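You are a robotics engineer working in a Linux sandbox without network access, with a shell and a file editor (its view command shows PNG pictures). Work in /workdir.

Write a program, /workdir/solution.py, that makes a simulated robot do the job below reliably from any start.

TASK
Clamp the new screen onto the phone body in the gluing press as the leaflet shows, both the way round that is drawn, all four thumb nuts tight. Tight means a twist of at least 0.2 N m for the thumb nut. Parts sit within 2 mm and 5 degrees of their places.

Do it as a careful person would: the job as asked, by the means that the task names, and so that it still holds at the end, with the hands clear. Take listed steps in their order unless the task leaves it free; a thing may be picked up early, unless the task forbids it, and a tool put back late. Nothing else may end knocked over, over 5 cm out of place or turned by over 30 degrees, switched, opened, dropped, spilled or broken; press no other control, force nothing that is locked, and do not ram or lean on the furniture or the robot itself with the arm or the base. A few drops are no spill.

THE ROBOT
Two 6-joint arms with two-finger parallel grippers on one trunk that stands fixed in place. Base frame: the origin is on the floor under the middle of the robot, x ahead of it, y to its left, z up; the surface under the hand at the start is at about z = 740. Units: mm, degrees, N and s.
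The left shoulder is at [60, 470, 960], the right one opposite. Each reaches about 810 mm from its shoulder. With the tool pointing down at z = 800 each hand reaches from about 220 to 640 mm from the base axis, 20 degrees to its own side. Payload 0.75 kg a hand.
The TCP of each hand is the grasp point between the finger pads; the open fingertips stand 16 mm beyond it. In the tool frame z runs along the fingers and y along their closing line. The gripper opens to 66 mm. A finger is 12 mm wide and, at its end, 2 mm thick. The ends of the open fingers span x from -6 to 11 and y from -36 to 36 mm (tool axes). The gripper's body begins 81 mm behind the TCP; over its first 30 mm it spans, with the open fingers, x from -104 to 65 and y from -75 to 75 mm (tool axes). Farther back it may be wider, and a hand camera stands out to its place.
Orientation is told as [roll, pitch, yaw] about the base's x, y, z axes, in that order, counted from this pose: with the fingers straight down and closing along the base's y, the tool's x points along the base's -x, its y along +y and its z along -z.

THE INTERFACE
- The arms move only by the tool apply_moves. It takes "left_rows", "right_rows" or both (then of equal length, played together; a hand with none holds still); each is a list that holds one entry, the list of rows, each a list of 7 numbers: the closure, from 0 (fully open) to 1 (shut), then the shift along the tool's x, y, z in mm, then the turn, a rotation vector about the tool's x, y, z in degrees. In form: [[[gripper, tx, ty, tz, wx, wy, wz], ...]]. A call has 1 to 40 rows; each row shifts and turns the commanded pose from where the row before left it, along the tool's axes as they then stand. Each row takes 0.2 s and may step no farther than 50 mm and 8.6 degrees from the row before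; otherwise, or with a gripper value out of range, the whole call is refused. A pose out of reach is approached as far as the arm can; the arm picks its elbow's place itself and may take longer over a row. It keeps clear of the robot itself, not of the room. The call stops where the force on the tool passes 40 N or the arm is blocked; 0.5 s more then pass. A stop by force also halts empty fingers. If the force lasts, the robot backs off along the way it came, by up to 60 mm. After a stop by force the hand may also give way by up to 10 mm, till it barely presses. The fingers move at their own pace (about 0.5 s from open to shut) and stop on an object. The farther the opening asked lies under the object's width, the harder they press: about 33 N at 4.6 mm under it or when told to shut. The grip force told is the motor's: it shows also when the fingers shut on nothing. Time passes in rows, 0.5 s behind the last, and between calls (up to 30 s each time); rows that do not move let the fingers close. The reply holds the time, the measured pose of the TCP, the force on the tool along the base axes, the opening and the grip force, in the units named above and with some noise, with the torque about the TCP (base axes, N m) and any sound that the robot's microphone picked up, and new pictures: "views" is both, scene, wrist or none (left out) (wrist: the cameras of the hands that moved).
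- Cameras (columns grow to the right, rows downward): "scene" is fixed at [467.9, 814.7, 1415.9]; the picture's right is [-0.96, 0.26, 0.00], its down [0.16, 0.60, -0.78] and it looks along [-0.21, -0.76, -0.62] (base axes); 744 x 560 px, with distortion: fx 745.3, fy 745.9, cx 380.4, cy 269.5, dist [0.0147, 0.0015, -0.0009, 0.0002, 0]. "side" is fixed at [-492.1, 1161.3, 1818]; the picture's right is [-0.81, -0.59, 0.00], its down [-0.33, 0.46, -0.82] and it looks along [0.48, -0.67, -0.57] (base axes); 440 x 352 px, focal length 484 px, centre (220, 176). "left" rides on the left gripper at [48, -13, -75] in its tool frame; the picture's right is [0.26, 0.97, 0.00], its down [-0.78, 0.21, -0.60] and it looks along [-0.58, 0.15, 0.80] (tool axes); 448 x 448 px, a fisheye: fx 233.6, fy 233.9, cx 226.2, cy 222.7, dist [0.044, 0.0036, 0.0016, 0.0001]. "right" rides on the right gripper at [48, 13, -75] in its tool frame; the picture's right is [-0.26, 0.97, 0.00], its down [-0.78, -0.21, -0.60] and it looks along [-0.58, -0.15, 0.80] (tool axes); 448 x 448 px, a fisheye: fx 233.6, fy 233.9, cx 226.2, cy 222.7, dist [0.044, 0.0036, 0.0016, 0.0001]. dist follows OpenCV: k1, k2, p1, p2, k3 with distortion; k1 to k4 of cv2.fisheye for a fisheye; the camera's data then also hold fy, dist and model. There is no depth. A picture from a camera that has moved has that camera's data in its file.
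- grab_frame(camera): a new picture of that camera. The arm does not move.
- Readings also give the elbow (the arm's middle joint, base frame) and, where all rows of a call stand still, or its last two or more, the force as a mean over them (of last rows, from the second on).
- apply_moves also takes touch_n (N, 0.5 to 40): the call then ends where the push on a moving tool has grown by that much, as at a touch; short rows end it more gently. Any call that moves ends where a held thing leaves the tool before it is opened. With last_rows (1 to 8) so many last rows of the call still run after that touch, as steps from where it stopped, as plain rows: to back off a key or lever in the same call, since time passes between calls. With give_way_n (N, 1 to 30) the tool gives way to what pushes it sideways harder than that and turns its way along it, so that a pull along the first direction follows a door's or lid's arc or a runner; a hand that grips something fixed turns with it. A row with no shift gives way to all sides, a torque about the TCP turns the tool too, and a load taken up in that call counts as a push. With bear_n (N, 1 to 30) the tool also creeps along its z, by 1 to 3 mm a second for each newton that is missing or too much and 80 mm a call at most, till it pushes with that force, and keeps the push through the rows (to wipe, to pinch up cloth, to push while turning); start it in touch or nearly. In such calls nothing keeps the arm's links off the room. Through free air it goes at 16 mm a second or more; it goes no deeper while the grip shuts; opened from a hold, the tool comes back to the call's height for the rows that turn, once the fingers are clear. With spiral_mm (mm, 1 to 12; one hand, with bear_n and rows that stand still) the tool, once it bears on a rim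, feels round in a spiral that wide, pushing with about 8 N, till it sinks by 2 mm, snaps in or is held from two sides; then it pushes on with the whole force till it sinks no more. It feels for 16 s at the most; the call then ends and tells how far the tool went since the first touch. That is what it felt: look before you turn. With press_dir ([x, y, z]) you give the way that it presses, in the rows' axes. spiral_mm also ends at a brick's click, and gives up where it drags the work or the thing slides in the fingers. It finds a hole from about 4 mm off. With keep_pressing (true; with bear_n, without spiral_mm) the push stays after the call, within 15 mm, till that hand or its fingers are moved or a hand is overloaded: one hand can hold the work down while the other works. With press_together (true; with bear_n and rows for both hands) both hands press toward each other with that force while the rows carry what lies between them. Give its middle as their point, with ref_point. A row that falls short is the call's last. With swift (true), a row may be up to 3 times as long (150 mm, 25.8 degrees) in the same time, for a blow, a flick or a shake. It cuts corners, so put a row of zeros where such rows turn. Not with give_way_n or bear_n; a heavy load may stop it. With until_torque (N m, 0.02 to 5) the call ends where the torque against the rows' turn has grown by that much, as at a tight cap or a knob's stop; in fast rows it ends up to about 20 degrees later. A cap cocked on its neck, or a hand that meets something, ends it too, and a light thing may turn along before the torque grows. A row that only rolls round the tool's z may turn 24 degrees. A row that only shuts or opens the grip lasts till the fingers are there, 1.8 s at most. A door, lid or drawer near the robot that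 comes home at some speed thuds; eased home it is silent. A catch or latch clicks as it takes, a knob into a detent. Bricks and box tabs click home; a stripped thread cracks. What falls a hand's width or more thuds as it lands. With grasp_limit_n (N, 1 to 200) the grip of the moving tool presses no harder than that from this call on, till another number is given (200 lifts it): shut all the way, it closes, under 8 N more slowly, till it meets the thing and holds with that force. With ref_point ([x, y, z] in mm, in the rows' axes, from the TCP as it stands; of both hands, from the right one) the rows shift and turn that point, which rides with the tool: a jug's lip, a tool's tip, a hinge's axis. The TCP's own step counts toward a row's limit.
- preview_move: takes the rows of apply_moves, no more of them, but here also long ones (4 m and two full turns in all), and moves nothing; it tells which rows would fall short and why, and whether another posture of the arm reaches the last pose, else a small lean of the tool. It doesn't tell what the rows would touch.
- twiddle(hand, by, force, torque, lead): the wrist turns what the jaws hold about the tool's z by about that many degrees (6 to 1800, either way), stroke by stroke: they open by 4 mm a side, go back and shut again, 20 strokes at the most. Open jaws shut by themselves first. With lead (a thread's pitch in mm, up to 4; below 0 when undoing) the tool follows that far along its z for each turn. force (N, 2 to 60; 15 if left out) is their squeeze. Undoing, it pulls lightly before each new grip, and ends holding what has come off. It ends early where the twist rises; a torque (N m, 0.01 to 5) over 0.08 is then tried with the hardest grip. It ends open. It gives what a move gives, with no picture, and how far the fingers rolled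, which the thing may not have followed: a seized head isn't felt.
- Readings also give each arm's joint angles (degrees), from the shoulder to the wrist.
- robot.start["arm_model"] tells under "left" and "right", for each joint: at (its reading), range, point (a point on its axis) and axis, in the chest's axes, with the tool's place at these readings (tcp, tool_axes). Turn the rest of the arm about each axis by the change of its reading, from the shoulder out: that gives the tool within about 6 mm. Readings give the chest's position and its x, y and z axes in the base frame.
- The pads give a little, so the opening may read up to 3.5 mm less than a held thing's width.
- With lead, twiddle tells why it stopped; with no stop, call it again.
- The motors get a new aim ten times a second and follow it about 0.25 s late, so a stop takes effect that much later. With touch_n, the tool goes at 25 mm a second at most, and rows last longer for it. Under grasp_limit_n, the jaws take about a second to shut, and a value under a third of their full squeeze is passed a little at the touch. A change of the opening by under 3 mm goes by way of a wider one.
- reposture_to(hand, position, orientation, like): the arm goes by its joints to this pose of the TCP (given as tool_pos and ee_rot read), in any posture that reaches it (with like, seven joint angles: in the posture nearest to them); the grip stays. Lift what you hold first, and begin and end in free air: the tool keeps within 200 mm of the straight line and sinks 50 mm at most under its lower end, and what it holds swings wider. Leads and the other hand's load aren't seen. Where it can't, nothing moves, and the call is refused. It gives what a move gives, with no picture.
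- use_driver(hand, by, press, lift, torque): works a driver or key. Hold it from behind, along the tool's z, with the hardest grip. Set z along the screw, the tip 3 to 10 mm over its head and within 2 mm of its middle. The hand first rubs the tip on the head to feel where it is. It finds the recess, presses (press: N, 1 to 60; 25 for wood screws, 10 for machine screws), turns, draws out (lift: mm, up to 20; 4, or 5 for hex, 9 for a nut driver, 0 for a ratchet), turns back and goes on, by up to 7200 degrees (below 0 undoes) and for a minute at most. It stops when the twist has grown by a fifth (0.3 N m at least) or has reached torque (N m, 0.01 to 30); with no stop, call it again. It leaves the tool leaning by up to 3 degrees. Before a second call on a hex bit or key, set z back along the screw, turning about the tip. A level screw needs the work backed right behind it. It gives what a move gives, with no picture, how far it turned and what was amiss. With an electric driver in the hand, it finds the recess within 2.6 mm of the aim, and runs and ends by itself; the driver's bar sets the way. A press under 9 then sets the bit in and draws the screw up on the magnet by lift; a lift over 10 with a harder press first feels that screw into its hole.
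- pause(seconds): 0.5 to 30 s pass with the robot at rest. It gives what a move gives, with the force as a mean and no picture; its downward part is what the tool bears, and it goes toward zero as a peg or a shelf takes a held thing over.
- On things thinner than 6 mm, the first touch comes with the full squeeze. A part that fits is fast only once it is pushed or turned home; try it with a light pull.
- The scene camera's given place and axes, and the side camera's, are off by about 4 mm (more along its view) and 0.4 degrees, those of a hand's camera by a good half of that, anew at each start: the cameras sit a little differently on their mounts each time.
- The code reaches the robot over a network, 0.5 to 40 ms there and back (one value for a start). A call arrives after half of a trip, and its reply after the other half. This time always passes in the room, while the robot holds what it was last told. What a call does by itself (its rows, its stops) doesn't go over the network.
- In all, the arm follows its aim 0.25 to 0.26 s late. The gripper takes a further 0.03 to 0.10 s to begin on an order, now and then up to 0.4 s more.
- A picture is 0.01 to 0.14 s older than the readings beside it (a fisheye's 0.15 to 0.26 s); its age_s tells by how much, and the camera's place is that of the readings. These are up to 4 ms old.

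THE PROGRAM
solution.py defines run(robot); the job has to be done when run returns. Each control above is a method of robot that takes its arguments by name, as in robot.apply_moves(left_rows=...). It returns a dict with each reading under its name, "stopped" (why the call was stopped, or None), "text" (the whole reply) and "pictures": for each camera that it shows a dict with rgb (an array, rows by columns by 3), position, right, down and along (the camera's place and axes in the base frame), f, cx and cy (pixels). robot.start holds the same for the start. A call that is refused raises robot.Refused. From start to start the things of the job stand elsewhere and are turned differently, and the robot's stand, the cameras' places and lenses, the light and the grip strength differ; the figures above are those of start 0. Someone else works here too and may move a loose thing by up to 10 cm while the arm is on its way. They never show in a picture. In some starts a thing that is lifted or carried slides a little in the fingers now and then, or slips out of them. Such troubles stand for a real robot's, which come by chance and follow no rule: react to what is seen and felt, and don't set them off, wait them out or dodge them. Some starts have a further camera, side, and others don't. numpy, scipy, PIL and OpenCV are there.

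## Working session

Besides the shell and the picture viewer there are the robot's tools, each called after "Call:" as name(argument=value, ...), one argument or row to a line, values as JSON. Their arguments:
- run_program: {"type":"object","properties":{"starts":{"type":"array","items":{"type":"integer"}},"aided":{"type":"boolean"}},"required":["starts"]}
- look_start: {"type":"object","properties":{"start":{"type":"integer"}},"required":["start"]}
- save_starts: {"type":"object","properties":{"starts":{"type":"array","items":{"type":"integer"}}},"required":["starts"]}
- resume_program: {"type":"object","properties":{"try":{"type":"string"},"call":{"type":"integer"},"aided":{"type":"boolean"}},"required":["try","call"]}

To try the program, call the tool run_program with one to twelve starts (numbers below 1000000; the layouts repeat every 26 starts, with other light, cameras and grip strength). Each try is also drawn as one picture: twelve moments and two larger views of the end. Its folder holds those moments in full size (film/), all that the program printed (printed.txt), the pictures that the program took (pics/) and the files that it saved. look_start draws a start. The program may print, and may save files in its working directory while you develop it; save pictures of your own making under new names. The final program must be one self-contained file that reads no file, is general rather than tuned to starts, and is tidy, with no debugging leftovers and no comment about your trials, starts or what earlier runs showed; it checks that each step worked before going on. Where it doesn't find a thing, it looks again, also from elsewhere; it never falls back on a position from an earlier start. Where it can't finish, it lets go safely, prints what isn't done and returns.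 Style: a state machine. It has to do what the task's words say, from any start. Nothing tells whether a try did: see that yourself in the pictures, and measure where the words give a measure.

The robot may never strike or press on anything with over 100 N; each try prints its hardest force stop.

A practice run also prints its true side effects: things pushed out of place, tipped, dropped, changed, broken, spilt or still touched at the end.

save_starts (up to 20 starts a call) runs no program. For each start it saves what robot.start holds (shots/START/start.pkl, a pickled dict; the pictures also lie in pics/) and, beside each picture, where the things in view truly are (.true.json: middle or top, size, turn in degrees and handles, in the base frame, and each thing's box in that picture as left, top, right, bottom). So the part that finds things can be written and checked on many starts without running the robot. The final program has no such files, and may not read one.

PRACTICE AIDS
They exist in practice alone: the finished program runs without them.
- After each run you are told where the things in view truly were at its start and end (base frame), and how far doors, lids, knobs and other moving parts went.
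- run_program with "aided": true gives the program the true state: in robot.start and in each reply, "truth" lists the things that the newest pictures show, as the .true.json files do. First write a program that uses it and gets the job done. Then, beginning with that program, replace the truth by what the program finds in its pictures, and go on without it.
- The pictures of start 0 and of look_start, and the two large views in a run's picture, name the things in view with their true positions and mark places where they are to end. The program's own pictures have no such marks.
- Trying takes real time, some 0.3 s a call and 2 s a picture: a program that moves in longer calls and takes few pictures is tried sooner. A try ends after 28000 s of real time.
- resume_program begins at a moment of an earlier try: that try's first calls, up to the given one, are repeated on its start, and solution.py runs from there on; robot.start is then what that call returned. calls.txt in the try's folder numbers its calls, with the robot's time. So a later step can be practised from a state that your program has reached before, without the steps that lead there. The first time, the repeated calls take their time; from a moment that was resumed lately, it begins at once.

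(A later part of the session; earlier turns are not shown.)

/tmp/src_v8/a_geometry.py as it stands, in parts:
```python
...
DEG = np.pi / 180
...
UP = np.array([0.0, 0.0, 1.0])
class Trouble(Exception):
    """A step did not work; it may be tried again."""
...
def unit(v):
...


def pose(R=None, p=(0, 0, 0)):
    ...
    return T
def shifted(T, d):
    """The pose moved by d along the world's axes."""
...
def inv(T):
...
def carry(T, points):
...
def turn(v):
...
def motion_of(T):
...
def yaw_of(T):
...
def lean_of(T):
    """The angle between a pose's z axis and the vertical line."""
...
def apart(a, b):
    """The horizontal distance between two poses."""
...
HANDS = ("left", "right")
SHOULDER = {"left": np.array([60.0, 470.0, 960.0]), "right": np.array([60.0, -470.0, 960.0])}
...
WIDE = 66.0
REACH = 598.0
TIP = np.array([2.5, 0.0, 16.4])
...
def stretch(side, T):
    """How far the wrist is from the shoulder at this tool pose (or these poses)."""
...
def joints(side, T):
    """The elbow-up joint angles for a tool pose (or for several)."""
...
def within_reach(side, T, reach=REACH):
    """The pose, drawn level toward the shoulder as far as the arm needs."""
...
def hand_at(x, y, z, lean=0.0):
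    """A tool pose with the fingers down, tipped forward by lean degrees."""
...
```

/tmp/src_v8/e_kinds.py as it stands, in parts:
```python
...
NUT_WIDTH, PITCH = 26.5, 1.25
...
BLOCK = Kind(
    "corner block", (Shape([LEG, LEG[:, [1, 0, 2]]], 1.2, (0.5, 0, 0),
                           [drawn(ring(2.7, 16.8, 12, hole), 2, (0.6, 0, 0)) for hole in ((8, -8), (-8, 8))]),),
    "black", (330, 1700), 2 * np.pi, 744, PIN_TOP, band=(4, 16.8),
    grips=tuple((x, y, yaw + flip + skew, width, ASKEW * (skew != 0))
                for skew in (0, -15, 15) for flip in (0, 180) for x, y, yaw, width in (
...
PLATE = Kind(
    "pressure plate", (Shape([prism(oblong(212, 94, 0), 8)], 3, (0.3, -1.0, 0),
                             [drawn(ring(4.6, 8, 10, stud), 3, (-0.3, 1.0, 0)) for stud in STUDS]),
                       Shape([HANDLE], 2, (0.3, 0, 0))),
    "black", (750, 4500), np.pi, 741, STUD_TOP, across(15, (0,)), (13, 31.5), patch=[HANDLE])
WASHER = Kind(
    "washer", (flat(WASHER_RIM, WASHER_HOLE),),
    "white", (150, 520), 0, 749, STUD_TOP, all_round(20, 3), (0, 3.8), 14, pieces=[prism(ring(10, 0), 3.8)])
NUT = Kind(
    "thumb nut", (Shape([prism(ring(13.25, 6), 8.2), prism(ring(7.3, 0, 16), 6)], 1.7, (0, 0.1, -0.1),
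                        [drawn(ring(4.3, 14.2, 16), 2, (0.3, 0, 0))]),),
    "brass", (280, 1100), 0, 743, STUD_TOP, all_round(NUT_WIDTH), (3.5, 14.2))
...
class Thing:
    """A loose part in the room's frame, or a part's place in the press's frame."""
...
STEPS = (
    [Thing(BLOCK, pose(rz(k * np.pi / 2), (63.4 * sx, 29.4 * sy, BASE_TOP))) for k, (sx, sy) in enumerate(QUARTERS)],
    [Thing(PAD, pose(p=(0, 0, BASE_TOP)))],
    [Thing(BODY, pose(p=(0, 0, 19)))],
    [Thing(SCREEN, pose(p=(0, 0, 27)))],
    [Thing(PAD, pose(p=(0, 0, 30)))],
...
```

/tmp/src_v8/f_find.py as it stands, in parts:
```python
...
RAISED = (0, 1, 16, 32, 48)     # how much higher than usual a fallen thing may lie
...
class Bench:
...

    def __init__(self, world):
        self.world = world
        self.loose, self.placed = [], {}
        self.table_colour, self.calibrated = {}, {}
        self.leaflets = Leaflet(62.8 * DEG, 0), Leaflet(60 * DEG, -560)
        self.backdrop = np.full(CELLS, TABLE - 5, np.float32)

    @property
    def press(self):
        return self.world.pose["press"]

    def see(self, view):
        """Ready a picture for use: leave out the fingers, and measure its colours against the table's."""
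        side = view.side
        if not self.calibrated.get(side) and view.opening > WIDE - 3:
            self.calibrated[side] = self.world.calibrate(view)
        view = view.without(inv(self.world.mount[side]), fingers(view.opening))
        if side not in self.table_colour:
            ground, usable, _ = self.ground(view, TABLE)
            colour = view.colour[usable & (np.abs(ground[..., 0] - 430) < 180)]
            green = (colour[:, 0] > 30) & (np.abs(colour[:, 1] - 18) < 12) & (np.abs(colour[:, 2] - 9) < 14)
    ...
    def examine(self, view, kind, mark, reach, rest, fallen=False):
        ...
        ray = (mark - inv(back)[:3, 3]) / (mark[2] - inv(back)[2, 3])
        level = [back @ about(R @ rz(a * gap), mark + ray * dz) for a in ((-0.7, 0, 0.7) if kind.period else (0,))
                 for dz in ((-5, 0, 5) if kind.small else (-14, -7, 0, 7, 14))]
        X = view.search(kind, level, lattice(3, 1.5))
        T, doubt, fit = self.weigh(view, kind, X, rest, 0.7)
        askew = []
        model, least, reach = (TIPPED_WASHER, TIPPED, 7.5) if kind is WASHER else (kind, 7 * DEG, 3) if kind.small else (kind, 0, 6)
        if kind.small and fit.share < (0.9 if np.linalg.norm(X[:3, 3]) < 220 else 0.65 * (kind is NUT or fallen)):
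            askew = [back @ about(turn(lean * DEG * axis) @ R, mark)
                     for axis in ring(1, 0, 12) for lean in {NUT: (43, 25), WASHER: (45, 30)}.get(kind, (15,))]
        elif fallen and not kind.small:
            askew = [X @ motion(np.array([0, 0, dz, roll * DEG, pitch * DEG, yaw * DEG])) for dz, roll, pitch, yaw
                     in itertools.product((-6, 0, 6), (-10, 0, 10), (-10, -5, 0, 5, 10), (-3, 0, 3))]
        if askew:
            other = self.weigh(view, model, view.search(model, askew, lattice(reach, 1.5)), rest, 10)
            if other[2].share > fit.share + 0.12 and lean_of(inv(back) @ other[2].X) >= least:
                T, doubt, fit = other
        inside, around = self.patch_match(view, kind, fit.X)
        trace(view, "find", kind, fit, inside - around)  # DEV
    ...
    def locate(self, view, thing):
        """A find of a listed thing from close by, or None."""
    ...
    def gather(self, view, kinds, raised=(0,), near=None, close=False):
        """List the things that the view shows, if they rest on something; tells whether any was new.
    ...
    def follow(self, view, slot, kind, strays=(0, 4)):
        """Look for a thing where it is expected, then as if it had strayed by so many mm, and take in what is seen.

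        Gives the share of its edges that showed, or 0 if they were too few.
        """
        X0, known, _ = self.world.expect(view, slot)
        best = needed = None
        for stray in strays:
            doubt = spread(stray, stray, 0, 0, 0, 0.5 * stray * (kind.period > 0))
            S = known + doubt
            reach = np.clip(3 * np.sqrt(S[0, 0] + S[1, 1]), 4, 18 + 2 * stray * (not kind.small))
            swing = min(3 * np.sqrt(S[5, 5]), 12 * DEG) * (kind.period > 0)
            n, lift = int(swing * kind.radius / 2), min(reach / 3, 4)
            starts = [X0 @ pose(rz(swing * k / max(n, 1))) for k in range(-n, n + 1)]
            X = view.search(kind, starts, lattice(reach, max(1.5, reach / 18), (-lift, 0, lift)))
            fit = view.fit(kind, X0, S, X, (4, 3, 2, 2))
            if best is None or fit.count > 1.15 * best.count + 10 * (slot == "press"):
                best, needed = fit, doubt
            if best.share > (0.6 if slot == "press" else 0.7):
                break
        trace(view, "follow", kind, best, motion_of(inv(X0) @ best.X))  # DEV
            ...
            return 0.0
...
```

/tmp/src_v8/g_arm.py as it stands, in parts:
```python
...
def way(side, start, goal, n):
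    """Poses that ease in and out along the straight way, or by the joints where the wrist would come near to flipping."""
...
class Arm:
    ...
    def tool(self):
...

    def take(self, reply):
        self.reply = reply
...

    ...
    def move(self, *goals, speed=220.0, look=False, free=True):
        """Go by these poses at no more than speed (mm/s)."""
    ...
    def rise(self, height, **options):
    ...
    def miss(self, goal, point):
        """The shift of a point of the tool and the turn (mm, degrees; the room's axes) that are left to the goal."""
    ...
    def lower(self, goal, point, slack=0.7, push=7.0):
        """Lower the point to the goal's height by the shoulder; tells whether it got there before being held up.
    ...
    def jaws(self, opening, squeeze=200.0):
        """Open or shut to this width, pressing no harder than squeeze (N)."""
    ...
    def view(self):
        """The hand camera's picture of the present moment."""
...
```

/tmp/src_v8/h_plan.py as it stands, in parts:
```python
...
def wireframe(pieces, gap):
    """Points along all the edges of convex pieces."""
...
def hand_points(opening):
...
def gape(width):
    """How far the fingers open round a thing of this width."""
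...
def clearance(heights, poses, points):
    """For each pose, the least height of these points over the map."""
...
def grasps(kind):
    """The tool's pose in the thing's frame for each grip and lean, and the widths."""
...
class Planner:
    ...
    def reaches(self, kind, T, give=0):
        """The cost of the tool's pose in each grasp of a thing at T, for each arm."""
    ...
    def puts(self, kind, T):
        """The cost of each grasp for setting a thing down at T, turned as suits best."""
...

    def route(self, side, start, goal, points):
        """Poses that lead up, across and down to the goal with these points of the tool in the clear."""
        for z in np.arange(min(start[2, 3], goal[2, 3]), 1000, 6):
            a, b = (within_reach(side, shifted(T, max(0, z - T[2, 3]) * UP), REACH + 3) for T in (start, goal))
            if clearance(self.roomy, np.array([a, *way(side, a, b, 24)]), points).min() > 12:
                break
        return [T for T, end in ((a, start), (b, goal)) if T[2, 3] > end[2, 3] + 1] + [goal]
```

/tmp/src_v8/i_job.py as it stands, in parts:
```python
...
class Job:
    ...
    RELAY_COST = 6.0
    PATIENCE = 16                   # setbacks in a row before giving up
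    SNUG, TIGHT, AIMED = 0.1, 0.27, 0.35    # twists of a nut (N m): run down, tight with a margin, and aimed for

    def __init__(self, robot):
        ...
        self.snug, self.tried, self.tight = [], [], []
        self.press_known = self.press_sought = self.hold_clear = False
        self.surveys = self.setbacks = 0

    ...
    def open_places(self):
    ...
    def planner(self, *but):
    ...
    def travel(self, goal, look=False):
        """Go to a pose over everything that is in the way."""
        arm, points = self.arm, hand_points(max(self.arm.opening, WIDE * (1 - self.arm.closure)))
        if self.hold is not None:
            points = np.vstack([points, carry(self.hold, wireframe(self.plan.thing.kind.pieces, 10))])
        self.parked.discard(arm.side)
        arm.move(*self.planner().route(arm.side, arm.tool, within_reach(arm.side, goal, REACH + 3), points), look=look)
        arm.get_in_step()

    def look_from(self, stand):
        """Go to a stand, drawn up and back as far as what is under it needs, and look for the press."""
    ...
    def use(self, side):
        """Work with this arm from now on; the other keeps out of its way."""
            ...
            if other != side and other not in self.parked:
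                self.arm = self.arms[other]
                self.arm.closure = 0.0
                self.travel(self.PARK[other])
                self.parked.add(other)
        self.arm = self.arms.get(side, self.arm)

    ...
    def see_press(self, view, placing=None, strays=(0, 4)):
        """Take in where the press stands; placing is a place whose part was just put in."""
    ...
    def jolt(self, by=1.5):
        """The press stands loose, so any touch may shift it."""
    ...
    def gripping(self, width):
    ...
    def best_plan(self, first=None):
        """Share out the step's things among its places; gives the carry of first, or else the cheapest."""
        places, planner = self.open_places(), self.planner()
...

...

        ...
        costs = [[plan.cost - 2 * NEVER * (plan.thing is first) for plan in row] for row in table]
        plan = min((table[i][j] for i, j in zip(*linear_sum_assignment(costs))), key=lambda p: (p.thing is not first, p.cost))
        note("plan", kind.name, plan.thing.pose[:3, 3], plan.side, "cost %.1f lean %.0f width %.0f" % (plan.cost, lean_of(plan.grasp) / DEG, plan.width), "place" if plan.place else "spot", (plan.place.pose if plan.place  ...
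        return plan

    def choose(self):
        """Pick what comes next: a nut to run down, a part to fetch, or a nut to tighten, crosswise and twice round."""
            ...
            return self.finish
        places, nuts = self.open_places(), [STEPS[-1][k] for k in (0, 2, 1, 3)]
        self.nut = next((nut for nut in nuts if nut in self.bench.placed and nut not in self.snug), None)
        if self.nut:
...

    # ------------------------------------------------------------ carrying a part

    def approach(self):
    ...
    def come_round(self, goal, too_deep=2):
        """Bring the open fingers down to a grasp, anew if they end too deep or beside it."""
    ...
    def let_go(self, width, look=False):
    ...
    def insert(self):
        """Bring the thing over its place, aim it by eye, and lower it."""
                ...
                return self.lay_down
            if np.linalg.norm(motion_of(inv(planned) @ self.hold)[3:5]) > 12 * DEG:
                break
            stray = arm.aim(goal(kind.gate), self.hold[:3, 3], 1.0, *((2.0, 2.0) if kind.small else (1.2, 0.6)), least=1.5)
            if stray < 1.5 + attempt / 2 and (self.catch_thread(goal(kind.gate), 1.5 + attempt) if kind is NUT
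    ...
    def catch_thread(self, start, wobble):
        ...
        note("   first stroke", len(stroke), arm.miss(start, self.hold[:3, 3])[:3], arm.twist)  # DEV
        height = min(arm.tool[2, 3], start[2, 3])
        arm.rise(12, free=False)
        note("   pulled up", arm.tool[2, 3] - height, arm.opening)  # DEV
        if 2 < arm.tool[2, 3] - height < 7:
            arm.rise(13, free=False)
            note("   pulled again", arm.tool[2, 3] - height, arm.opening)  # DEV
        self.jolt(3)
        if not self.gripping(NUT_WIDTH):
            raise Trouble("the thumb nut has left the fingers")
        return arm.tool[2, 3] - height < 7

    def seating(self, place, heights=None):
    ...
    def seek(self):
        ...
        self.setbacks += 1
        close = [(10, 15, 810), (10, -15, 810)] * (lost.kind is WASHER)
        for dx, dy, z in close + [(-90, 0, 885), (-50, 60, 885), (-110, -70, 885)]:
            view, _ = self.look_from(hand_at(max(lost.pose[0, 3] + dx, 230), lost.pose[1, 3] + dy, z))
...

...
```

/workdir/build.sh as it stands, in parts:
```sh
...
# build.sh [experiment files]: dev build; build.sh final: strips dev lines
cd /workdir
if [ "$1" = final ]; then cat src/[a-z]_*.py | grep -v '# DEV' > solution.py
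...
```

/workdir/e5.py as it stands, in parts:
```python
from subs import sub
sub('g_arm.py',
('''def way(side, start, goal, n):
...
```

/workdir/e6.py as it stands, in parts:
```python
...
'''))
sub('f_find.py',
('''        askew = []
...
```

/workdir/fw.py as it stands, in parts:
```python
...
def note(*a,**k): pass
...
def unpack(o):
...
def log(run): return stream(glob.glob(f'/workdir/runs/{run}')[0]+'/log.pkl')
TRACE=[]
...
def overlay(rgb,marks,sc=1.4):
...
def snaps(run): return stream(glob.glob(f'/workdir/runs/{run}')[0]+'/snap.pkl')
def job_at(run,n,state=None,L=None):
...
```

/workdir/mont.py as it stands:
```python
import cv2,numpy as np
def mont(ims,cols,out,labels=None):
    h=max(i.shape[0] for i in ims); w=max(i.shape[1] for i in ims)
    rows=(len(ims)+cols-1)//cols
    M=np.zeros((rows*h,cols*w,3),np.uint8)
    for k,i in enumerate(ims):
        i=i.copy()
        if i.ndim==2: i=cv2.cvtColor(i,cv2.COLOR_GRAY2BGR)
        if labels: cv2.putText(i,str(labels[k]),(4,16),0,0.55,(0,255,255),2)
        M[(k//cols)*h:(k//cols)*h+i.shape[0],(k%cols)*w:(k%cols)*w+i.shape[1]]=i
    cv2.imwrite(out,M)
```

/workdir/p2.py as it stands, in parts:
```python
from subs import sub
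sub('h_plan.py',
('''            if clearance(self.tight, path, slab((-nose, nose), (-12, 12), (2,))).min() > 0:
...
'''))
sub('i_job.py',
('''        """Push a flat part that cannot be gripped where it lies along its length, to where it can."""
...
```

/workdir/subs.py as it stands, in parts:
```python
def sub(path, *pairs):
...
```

```bash
cd /workdir && cat > /tmp/p1.py <<'EOF'
import sys; sys.path.insert(0,'/workdir')
from subs import sub
sub('f_find.py',
("""            fit = view.fit(kind, X0, S, X, (4, 3, 2, 2))
            if best is None or""","""            fit = view.fit(kind, X0, S, X, (4, 3, 2, 2))
            if slot == "press":
                wide = view.fit(kind, X0, S, fit.X, (16, 12, 8, 6, 4, 3, 2, 2))
                fit = wide if wide.count > 1.06 * fit.count else fit
            if best is None or"""))
sub('g_arm.py',
('''    def take(self, reply):''','''    @property
    def burden(self):
        """The force (N) that holds the tool down."""
        return -self.reply[self.side + "_contact_force"][2]

    def take(self, reply):'''))
sub('h_plan.py',
('''    def route(self, side, start, goal, points):
        """Poses that lead up, across and down to the goal with these points of the tool in the clear."""
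        for z in np.arange(min(start[2, 3], goal[2, 3]), 1000, 6):
            a, b = (within_reach(side, shifted(T, max(0, z - T[2, 3]) * UP), REACH + 3) for T in (start, goal))
            if clearance(self.roomy, np.array([a, *way(side, a, b, 24)]), points).min() > 12:
                break
        return [T for T, end in ((a, start), (b, goal)) if T[2, 3] > end[2, 3] + 1] + [goal]
''','''    def route(self, side, start, goal, points, via=()):
        """Poses that lead up, across (via these spots) and down to the goal with these points of the tool in the clear."""
        for z in np.arange(min(start[2, 3], goal[2, 3]), 1000, 6):
            a, b = (within_reach(side, shifted(T, max(0, z - T[2, 3]) * UP), REACH + 3) for T in (start, goal))
            middle = way(side, a, b, 2)[0]
            bends = [pose(middle[:3, :3], (*spot, middle[2, 3])) for spot in via]
            across = [T for ends in zip([a] + bends, bends + [b]) for T in way(side, *ends, 24)]
            if clearance(self.roomy, np.array([a, *across]), points).min() > 12:
                break
        return [a] * int(a[2, 3] > start[2, 3] + 1) + bends + [b] * int(b[2, 3] > goal[2, 3] + 1) + [goal]
'''))
sub('i_job.py',
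('''        """Go to a pose over everything that is in the way."""
        arm, points = self.arm, hand_points(max(self.arm.opening, WIDE * (1 - self.arm.closure)))
        if self.hold is not None:
            points = np.vstack([points, carry(self.hold, wireframe(self.plan.thing.kind.pieces, 10))])
        self.parked.discard(arm.side)
        arm.move(*self.planner().route(arm.side, arm.tool, within_reach(arm.side, goal, REACH + 3), points), look=look)
''','''        """Go to a pose over everything that is in the way; a load from far back goes round the leaflet, not over it."""
        arm, via = self.arm, []
        points = hand_points(max(arm.opening, WIDE * (1 - arm.closure)))
        if self.hold is not None:
            points = np.vstack([points, carry(self.hold, wireframe(self.plan.thing.kind.pieces, 10))])
            (x, y), (x0, y0) = arm.tool[:2, 3], self.bench.press[:2, 3]
            if x > x0 + 60 and abs(y - y0) > 150 and apart(arm.tool, goal) > 100:
                via = [(x0, y)]
        self.parked.discard(arm.side)
        arm.move(*self.planner().route(arm.side, arm.tool, within_reach(arm.side, goal, REACH + 3), points, via), look=look)
'''),
('''    PATIENCE = 16 ''','''    FAR_OUT = 5.0                   # the cost of setting the plate in, beyond which the press is drawn nearer
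    CAUGHT = 9.0                    # the force (N) with which a nut on its thread holds the hand down
    PATIENCE = 16 '''),
('''self.press_known = self.press_sought = self.hold_clear = False''','''self.press_known = self.press_sought = self.press_drawn = self.hold_clear = False'''),
('''        places, nuts = self.open_places(), [STEPS[-1][k] for k in (0, 2, 1, 3)]
''','''        if not self.bench.placed and not self.press_drawn:
            if self.planner().puts(PLATE, self.bench.press @ STEPS[5][0].pose).min() > self.FAR_OUT:
                return self.draw_press
        places, nuts = self.open_places(), [STEPS[-1][k] for k in (0, 2, 1, 3)]
'''),
('''    # ------------------------------------------------------------ carrying a part
''','''    def draw_press(self):
        """Draw the empty press a little nearer, each hand in turn by the stud on its side, so that it keeps its heading."""
        bench, self.press_drawn = self.bench, True
        poses, widths = grasps(WASHER)
        for k, side in enumerate(HANDS):
            stud = min((place.pose for place in STEPS[-2]), key=lambda T: apart(bench.press @ T, pose(p=SHOULDER[side])))
            costs = self.planner().reaches(WASHER, bench.press @ stud)[k]
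            if np.isinf(costs.min()):
                continue
            self.use(side)
            arm, grasp = self.arm, stud @ poses[costs.argmin()]
            arm.closure = 1 - gape(widths[0]) / WIDE
            self.travel(shifted(bench.press @ grasp, 35 * UP), look=True)
            if not self.see_press(self.see(), strays=(0, 4, 12)):
                raise Trouble("the press is not where it was")
            self.come_round(bench.press @ grasp)
            arm.jaws(0)
            self.jolt(12)
            note("   stud", arm.opening, arm.tool[:3, 3], bench.press[:3, 3], yaw_of(bench.press) / DEG)  # DEV
            arm.move(shifted(arm.tool, 22 * unit((SHOULDER[side] - arm.tool[:3, 3]) * (1, 1, 0))), speed=20, free=False)
            note("   drawn", arm.tool[:3, 3], arm.reply[side + "_contact_force"])  # DEV
            self.let_go(widths[0])
            self.look_from(hand_at(bench.press[0, 3] - 110, bench.press[1, 3], 915, 10))
            note("   press now", bench.press[:3, 3], yaw_of(bench.press) / DEG)  # DEV
        return self.choose

    # ------------------------------------------------------------ carrying a part
'''),
('''            if np.linalg.norm(motion_of(inv(planned) @ self.hold)[3:5]) > 12 * DEG:
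                break
''','''            if np.linalg.norm(motion_of(inv(planned) @ self.hold)[3:5]) > 12 * DEG or stretch(arm.side, goal(kind.gate)) > REACH + 2:
                break
'''),
('''        arm = self.arm
        self.jolt()
        if arm.lower(shifted(start, -5 * UP), self.hold[:3, 3]):
            return False
''','''        arm, foot = self.arm, self.hold[:3, 3]
        self.jolt()
        if arm.lower(shifted(start, -5 * UP), foot) or arm.miss(start, foot)[2] < -7:
            return False
'''),
('''        height = min(arm.tool[2, 3], start[2, 3])
        arm.rise(12, free=False)
        note("   pulled up", arm.tool[2, 3] - height, arm.opening)  # DEV
        if 2 < arm.tool[2, 3] - height < 7:
            arm.rise(13, free=False)
            note("   pulled again", arm.tool[2, 3] - height, arm.opening)  # DEV
        self.jolt(3)
        if not self.gripping(NUT_WIDTH):
            raise Trouble("the thumb nut has left the fingers")
        return arm.tool[2, 3] - height < 7
''','''        turned = arm.tool
        for _ in range(2):
            arm.rise(12, free=False)
            risen = arm.tool[2, 3] - min(turned[2, 3], start[2, 3])
            note("   pulled up", risen, arm.opening, arm.burden)  # DEV
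            caught = risen < 2 or arm.burden > self.CAUGHT
            if caught or risen > 7:
                break
        self.jolt(3)
        if not self.gripping(NUT_WIDTH):
            raise Trouble("the thumb nut has left the fingers")
        if caught:
            arm.lower(turned, foot, slack=2, push=12)
        return caught
'''),
('''* (lost.kind is WASHER)
''','''* lost.kind.small
'''))
EOF
python /tmp/p1.py && ./build.sh && python seg.py 70:44:75 | cut -c1-130
```

```text
== 70:44:75
44 lower: left 4.5 pushed 7.5 [-1.5 -0.0]
45 feel [1.9 2.3 -0.6 0.6 -0.9 0.8]
46 lower: left 0.6 pushed 0.0 [1.9 2.5]
46 lower: left 7.1 pushed 0.0 [1.9 2.5]
47 lower: left 6.5 pushed 3.4 [1.5 2.5]
48 lower: left 5.7 pushed 6.6 [1.1 3.2]
48 lower: left 3.7 pushed 0.0 [1.1 3.2]
49 lower: left 2.8 pushed 2.2 [1.4 3.3]
50 lower: left 2.3 pushed 4.8 [1.2 3.4]
51 lower: left 1.9 pushed 8.4 [0.8 3.9]
52 feel [-2.1 3.3 1.2 -0.2 -0.9 0.2]
53 lower: left -1.2 pushed 0.0 [-2.2 3.4]
53 seated [-2.2 3.4 1.1 0.0 -0.7 0.3]
56 STATE check
56 follow press 0.89 202 [7.78 0.2 2.19 -0.14 0.74 0.31]
56 check corner block 0.22 41 [-2.73 -4.2 2.47 0.4 -0.06 3.06]
57 follow press 0.96 251 [0.61 0.38 -0.26 -0.11 -0.13 -0.15]
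57 follow press 0.96 252 [0.04 0.02 -0.03 -0.03 -0.01 -0.01]
57 check corner block 0.28 50 [-2.08 -2.16 4.13 0.26 -0.49 1.39]
58 follow press 0.91 249 [-0.55 0.2 0.05 0. 0.06 0.]
58 follow press 0.91 249 [-0.04 -0. 0.01 -0.01 0. -0.]
58 check corner block 0.29 56 [-3.46 -3.6 -0.62 0.76 -1.07 2.32]
58 STATE seek
59 follow press 0.94 130 [-6.17 1.82 0.12 -0.19 0.81 0.34]
60 follow press 0.97 182 [-1.54 2.11 -0.71 0.06 0.34 -0.27]
60 STATE choose
60 plan corner block [323.1 -170.2 742.] right cost 4.1 lean 21 width 13 place [63.4 29.4]
60 STATE approach
61 found off by [-12.8 -2.3 2.5] lean 0
61 plan corner block [310.3 -172.5 744.5] right cost 4.1 lean 21 width 13 place [63.4 29.4]
61 STATE grasp
62 follow corner block 0.87 144 [0.01 0. -0.54 -0.41 0.05 -0.1]
63 aim 0 [2.9 2.9 0. 0.5 -0.9 -0.1] height 7.9
64 aim 1 [0.9 1.5 -0. 0.1 -0.4 -0.1] height 5.6
65 aim 2 [0.0 0.4 0. -0.0 -0.0 -0.1] height 5.1
65 lower: left 5.1 pushed 0.0 [-1.8 -1.8]
66 lower: left 1.7 pushed 0.0 [-1.3 -1.4]
67 lower: left 1.2 pushed 1.5 [-1.0 -1.1]
68 lower: left -0.8 pushed 0.0 [-0.2 -0.5]
69 gripped 12.1 [-0.6 -0.0 0.7 0.1 0.2 -0.0]
70 hold corner block 0.57 32 [1.81 -0.09 0.64 0.01 0.42 -0.17]
70 overhang -2.7
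70 STATE insert
71 hold corner block 0.71 34 [0.01 0.04 -0.12 -0.01 0.59 -0.24]
71 follow press 0.85 94 [0.96 2.66 -5.47 1.11 -0.84 -0.33]
72 hold corner block 0.61 33 [-0.03 -0.06 0.18 0.01 -0.57 -0.07]
72 follow press 0.47 44 [-0.01 -0.07 0.08 -0. 0.04 0.02]
72 aim 0 [3.5 0.2 -0. 1.1 -0.6 -0.0] height 7.7
73 aim 1 [2.1 -0.0 0. 0.7 -0.2 -0.2] height 5.5
74 aim 2 [-0.0 -0.5 0. 0.5 0.1 0.0] height 6.3
74 lower: left 10.3 pushed 0.0 [-2.1 -1.7]
75 lower: left 8.2 pushed 1.9 [-0.6 -0.0]
```

```bash
cd /workdir && cat > t118.py <<'EOF'
exec(open('fw.py').read())
r='025_start70';L=log(r);ims=[]
for n in (56,57,58,59,60):
    J=job_at(r,58,'seek',L);s=J.arm.side
    if s not in L[n]['pictures']: continue
    J.arm.take(unpack(L[n]));v=J.see();J.see_press(v,strays=(0,4,12));B=J.bench
    k=len(B.loose);TRACE.clear()
    ok=B.gather(v,[BLOCK],RAISED,J.lost.pose,True)
    print(n,ok,[( (inv(J.lost.pose)@t.pose)[:3,3].round(1),round(yaw_of(inv(J.lost.pose)@t.pose)/DEG),round(lean_of(t.pose)/DEG),round(t.merit,2)) for t in B.loose if apart(t.pose,J.lost.pose)<50])
    print('   ',[('%.2f %d %.2f'%(t[2],t[3],t[4])) for t in TRACE if t[0]=='find'])
    f=B.locate(v,Thing(BLOCK,shifted(J.lost.pose,4*UP),fallen=True))
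    if f: T=inv(J.lost.pose)@f.thing.pose;print('   locate',T[:3,3].round(1),round(yaw_of(T)/DEG),round(lean_of(T)/DEG),'%.2f %.2f %.2f'%(f.fit.share,f.inside,f.around))
    ims.append(overlay(L[n]['pictures'][s]['rgb'],[(*t[5],'%.2f'%t[2]) for t in TRACE[-1:]],1.1))
cv2.imwrite('v/s.png',np.hstack(ims[:3]))
EOF
python t118.py
```

```text
56 False []
    ['0.25 16 0.56', '0.28 47 0.26', '0.06 7 0.11', '0.32 60 0.11', '0.31 59 0.40', '0.25 16 0.56', '0.29 49 0.26', '0.31 55 0.59', '0.26 17 0.56', '0.45 57 0.30', '0.04 5 0.11', '0.32 60 0.11', '0.33 62 0.41', '0.24 16 0.55', '0.44 64 0.31', '0.48 93 0.77', '0.12 6 0.53', '0.49 71 0.06', '0.40 76 0.26', '0.43 77 0.75', '0.50 75 0.45', '0.43 76 0.76', '0.33 62 0.22', '0.32 58 0.70', '0.47 78 0.35', '0.40 75 0.35', '0.45 67 0.31', '0.34 58 0.36', '0.24 42 0.27', '0.90 64 0.94']
57 True [(array([-1.2, -8.9,  6.5]), 15, 34, np.float64(1.51))]
    ['0.30 53 0.43', '0.35 64 0.49', '0.20 34 0.43', '0.57 57 0.65', '0.39 68 0.09', '0.34 58 0.39', '0.31 54 0.19', '0.36 57 0.22', '0.33 56 0.22', '0.35 64 0.50', '0.55 55 0.65', '0.31 53 0.43', '0.37 64 0.07', '0.27 47 0.40', '0.51 95 0.55', '0.30 53 0.43', '0.36 65 0.50', '0.21 36 0.43', '0.57 57 0.65', '0.32 55 0.42', '0.31 54 0.19', '0.61 78 0.33', '0.81 123 0.53', '0.34 62 0.49', '0.57 57 0.65', '0.33 56 0.43', '0.70 104 0.34', '0.50 83 0.50', '0.50 99 0.54', '0.28 46 0.32', '0.55 106 0.73', '0.12 22 0.24', '0.59 57 0.67', '0.28 47 0.41', '0.37 64 0.20', '0.46 77 0.41', '0.25 43 -0.00', '0.83 155 0.81', '0.61 58 0.68', '0.28 48 0.40', '0.82 139 0.31', '0.47 78 0.41', '0.29 43 0.30', '0.36 68 0.45', '0.11 20 0.17', '0.60 50 0.68', '0.40 59 0.26', '0.24 37 0.31', '0.50 75 0.35', '0.31 52 0.08', '0.37 69 0.45', '0.68 55 0.72', '0.36 54 0.26', '0.52 77 0.34', '0.37 69 0.45', '0.31 41 0.17',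 '0.42 83 0.45', '0.62 50 0.75', '0.21 32 0.27', '0.57 62 0.40', '0.28 48 0.30', '0.35 61 0.34', '0.26 49 0.50', '0.29 44 0.23', '0.28 47 0.31', '0.67 65 0.31']
58 True [(array([-0.9, -5.1,  1.8]), 15, 0, np.float64(1.26))]
    ['0.00 0 0.37', '0.64 121 0.75', '0.20 16 0.56', '0.29 50 0.38', '0.66 84 0.12', '0.32 55 0.04', '0.12 21 0.25', '0.20 16 0.56', '0.31 52 0.38', '0.23 39 0.40', '0.66 84 0.12', '0.37 65 0.39', '0.44 76 0.58', '0.00 0 0.52', '0.65 123 0.76', '0.20 16 0.57', '0.45 57 0.55', '0.66 84 0.11', '0.32 55 0.04', '0.13 22 0.26', '0.23 19 0.53', '0.44 56 0.55', '0.83 138 0.50', '0.67 84 0.11', '0.37 65 0.40', '0.44 76 0.57', '0.00 0 0.36', '0.62 116 0.75', '0.18 14 0.62', '0.20 35 0.35', '0.65 80 0.07', '0.38 65 0.45', '0.07 12 0.39', '0.17 13 0.62', '0.20 35 0.35', '0.15 26 0.33', '0.64 79 0.09', '0.32 58 0.23', '0.30 52 0.55', '0.00 0 0.25', '0.34 64 0.72', '0.21 15 0.70', '0.30 51 0.27', '0.60 78 0.33', '0.30 51 0.58', '0.40 75 0.72', '0.18 13 0.65', '0.30 53 0.29', '0.15 26 0.34', '0.59 75 0.32', '0.35 59 0.31', '0.34 56 0.38', '0.37 70 0.73', '0.00 0 0.22', '0.15 28 0.50', '0.18 16 0.45', '0.39 59 0.28', '0.54 62 0.31', '0.84 125 0.77', '0.31 58 0.39', '0.46 40 0.64', '0.28 42 0.28', '0.15 25 0.21', '0.39 68 0.40', '0.10 20 0.50']
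   locate [-0.9 -5.1  1.8] 15 0 0.64 0.96 0.20
59 False []
    ['0.14 21 0.42', '0.29 56 0.43', '0.23 28 0.50', '1.00 174 0.99', '0.20 35 0.13', '0.15 21 0.40', '0.39 32 0.77', '0.34 57 0.32', '0.12 15 0.22', '0.27 32 0.50', '0.97 138 1.00', '0.89 162 0.80', '0.43 79 0.79', '0.31 45 0.40', '0.43 80 0.79', '0.12 19 0.42', '0.29 56 0.44', '0.18 23 0.46', '1.00 174 0.99', '0.20 35 0.14', '0.32 45 0.38', '0.39 32 0.77', '0.46 78 0.34', '0.13 16 0.22', '0.26 31 0.50', '0.97 138 1.00', '0.89 162 0.80', '0.43 80 0.80', '0.37 57 0.45', '0.45 82 0.79', '0.45 59 0.47', '0.42 81 0.54', '0.41 51 0.43', '0.99 174 0.99', '0.17 30 0.13', '0.37 63 0.43', '0.36 29 0.77', '0.45 77 0.33', '0.13 16 0.32', '0.39 48 0.42', '0.97 138 0.99', '0.91 162 0.81', '0.49 91 0.77', '0.50 92 0.78', '0.39 54 0.45', '0.46 86 0.53', '0.46 60 0.53', '0.67 126 0.91', '0.10 17 0.14', '0.34 55 0.39', '0.25 27 0.35', '0.46 60 0.53', '0.94 134 0.97', '0.55 97 0.86', '0.44 81 0.74', '0.45 83 0.74', '0.36 44 0.46', '0.46 85 0.51', '0.52 59 0.57', '0.19 32 0.56', '0.14 24 0.16', '0.32 58 0.63', '0.31 48 0.34', '0.31 36 0.53', '0.52 59 0.57', '0.20 34 0.56', '0.26 39 0.60', '0.30 41 0.73', '0.32 59 0.63', '0.26 47 0.70']
60 True [(array([  0. , -11.7,   8.7]), 15, 34, np.float64(1.52))]
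    ['0.22 38 0.29', '0.30 21 0.21', '0.45 80 0.51', '0.99 182 1.00', '0.24 42 0.43', '0.21 31 0.25', '0.38 65 0.42', '0.27 46 0.52', '0.48 58 0.37', '0.09 16 -0.03', '0.99 164 0.99', '0.40 21 0.83', '0.45 83 0.73', '0.35 46 0.37', '0.44 81 0.74', '0.23 39 0.29', '0.32 22 0.21', '0.45 80 0.52', '0.99 182 0.99', '0.24 41 0.41', '0.21 31 0.24', '0.37 63 0.41', '0.26 44 0.52', '0.47 57 0.38', '0.09 15 -0.03', '0.99 164 0.99', '0.88 69 0.99', '0.90 156 0.83', '0.58 73 0.42', '0.33 65 0.15', '0.99 163 0.99', '0.19 19 0.24', '0.47 78 0.56', '0.98 180 0.99', '0.23 40 0.36', '0.75 94 0.41', '0.32 54 0.27', '0.20 34 0.57', '0.77 102 0.37', '0.12 22 0.03', '0.16 16 0.24', '0.90 156 0.84', '0.39 75 0.38', '1.00 163 1.00', '0.27 22 0.27', '0.50 79 0.45', '0.98 180 0.99', '0.27 43 0.36', '0.74 96 0.34', '0.35 61 0.24', '0.19 33 0.54', '0.75 97 0.35', '0.10 17 0.24', '1.00 163 1.00', '0.16 15 0.42', '0.98 180 0.99', '0.91 157 0.84', '0.27 25 0.35', '0.46 86 0.42', '0.52 98 0.36', '0.43 69 0.83', '0.57 84 0.39', '0.30 55 0.61', '0.31 45 0.37', '0.74 105 0.34', '0.33 57 0.21', '0.17 29 0.42', '0.11 19 0.21', '0.45 84 0.41', '0.59 97 0.84', '0.36 34 0.41', '0.29 52 0.64', '0.23 40 0.68', '0.24 21 0.35', '0.23 44 0.61']
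   locate [ -0.4 -11.4   7.7] 15 34 0.90 1.00 0.16
```

View /workdir/v/s.png

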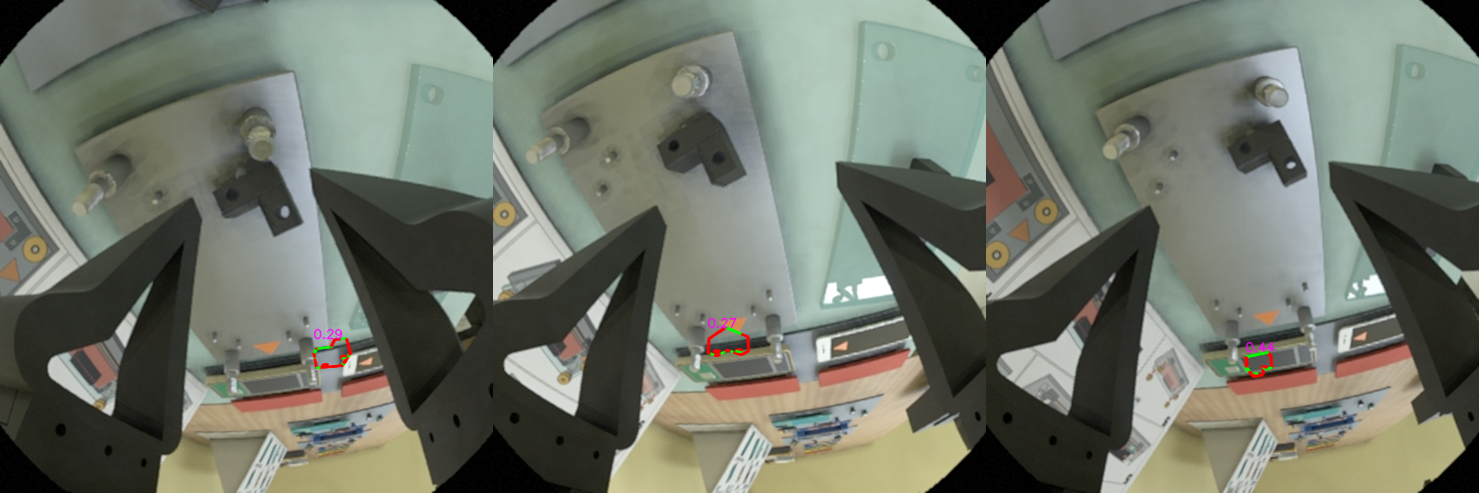

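```bash
cd /workdir && cat > /tmp/p2.py <<'EOF'
import sys; sys.path.insert(0,'/workdir')
from subs import sub
sub('f_find.py',
("""            askew = [back @ about(turn(lean * DEG * axis) @ R, mark)
                     for axis in ring(1, 0, 12) for lean in {NUT: (43, 25), WASHER: (45, 30)}.get(kind, (15,))]
""","""            leans = {NUT: (43, 25), WASHER: (45, 30)}.get(kind, (15, 32) if fallen else (15,))
            askew = [back @ about(turn(lean * DEG * axis) @ R, mark) for axis in ring(1, 0, 12) for lean in leans]
"""))
sub('i_job.py',
("""        plan = min((table[i][j] for i, j in zip(*linear_sum_assignment(costs))), key=lambda p: (p.thing is not first, p.cost))
""","""        plan = min((table[i][j] for i, j in zip(*linear_sum_assignment(costs))),
                   key=lambda plan: (plan.thing is not first, plan.cost - 100 * plan.thing.fallen))
"""),
("gives the carry of first, or else the cheapest.","gives the carry of first, of a fallen one, or the cheapest."))
EOF
python /tmp/p2.py && ./build.sh && python t118.py | grep -v "^    \[" ; cat > t119.py <<'EOF'
exec(open('fw.py').read())
J=job_at('025_start66',11,'choose');B=J.bench;J.press_drawn=False
print(J.choose().__name__)
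poses,widths=grasps(WASHER)
for k,side in enumerate(HANDS):
    stud=min((p.pose for p in STEPS[-2]),key=lambda T:apart(B.press@T,pose(p=SHOULDER[side])))
    c=J.planner().reaches(WASHER,B.press@stud)[k];G=B.press@stud@poses[c.argmin()]
    print(side,c.min(),G[:3,3],lean_of(G)/DEG,carry(G,TIP),joints(side,G)/DEG)
# route with a bend
L=log('025_start62');S=[s for s in snaps('025_start62') if s[1] in('insert','lay_down')]
for n,name,blob in S:
    J=job_at('025_start62',n,name,L);a=J.arm
    if a.tool[0,3]>J.bench.press[0,3]+60 and abs(a.tool[1,3]-J.bench.press[1,3])>150:
        def move(*g,**k):
            print(n,name,a.tool[:3,3].round(),[(T[:3,3].round().tolist(),round(lean_of(T)/DEG),round(stretch(a.side,T)),round(joints(a.side,T)[4]/DEG)) for T in g]);raise StopIteration
        a.move=move
        try: getattr(J,name)()
        except StopIteration: pass
EOF
python t119.py; rm -rf /tmp/src_v9; cp -r src /tmp/src_v9
```

```text
56 False []
57 True []
58 True [(array([-0.2, -9.3,  6.5]), 15, 34, np.float64(1.37))]
   locate [-0.9 -5.1  1.8] 15 0 0.64 0.96 0.20
59 True [(array([-0. ,  2.3,  5.6]), -127, 37, np.float64(1.29))]
   locate [-0.3  2.3  5.1] -127 36 0.64 1.00 0.10
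60 True [(array([ -0.3, -11.5,   8. ]), 15, 34, np.float64(1.51))]
   locate [ -0.3 -11.4   7.9] 15 34 0.91 1.00 0.17
draw_press
left 0.12419517097778708 [531.28  96.64 799.75] 6.979538451765825 [530.92  96.97 783.17] [-38.21  57.83  45.92  -0.56  69.29   4.64]
right 0.49221710287687653 [537.25 -87.34 799.72] 14.013290687129123 [538.56 -86.51 783.2 ] [39.26 54.33 53.73 -1.95 58.04  7.78]
110 lay_down [ 650. -246.  784.] [([650.0, -246.0, 796.0], 21, 571, 56), ([503.0, -246.0, 796.0], 6, 484, 53), ([322.0, -51.0, 796.0], 21, 559, 89), ([322.0, -51.0, 789.0], 21, 559, 88)]
849 insert [ 712. -246.  790.] [([712.0, -246.0, 844.0], 41, 563, 33), ([490.0, -246.0, 844.0], 38, 385, 26), ([464.0, 103.0, 844.0], 41, 591, 49), ([464.0, 103.0, 842.0], 41, 591, 49)]
```

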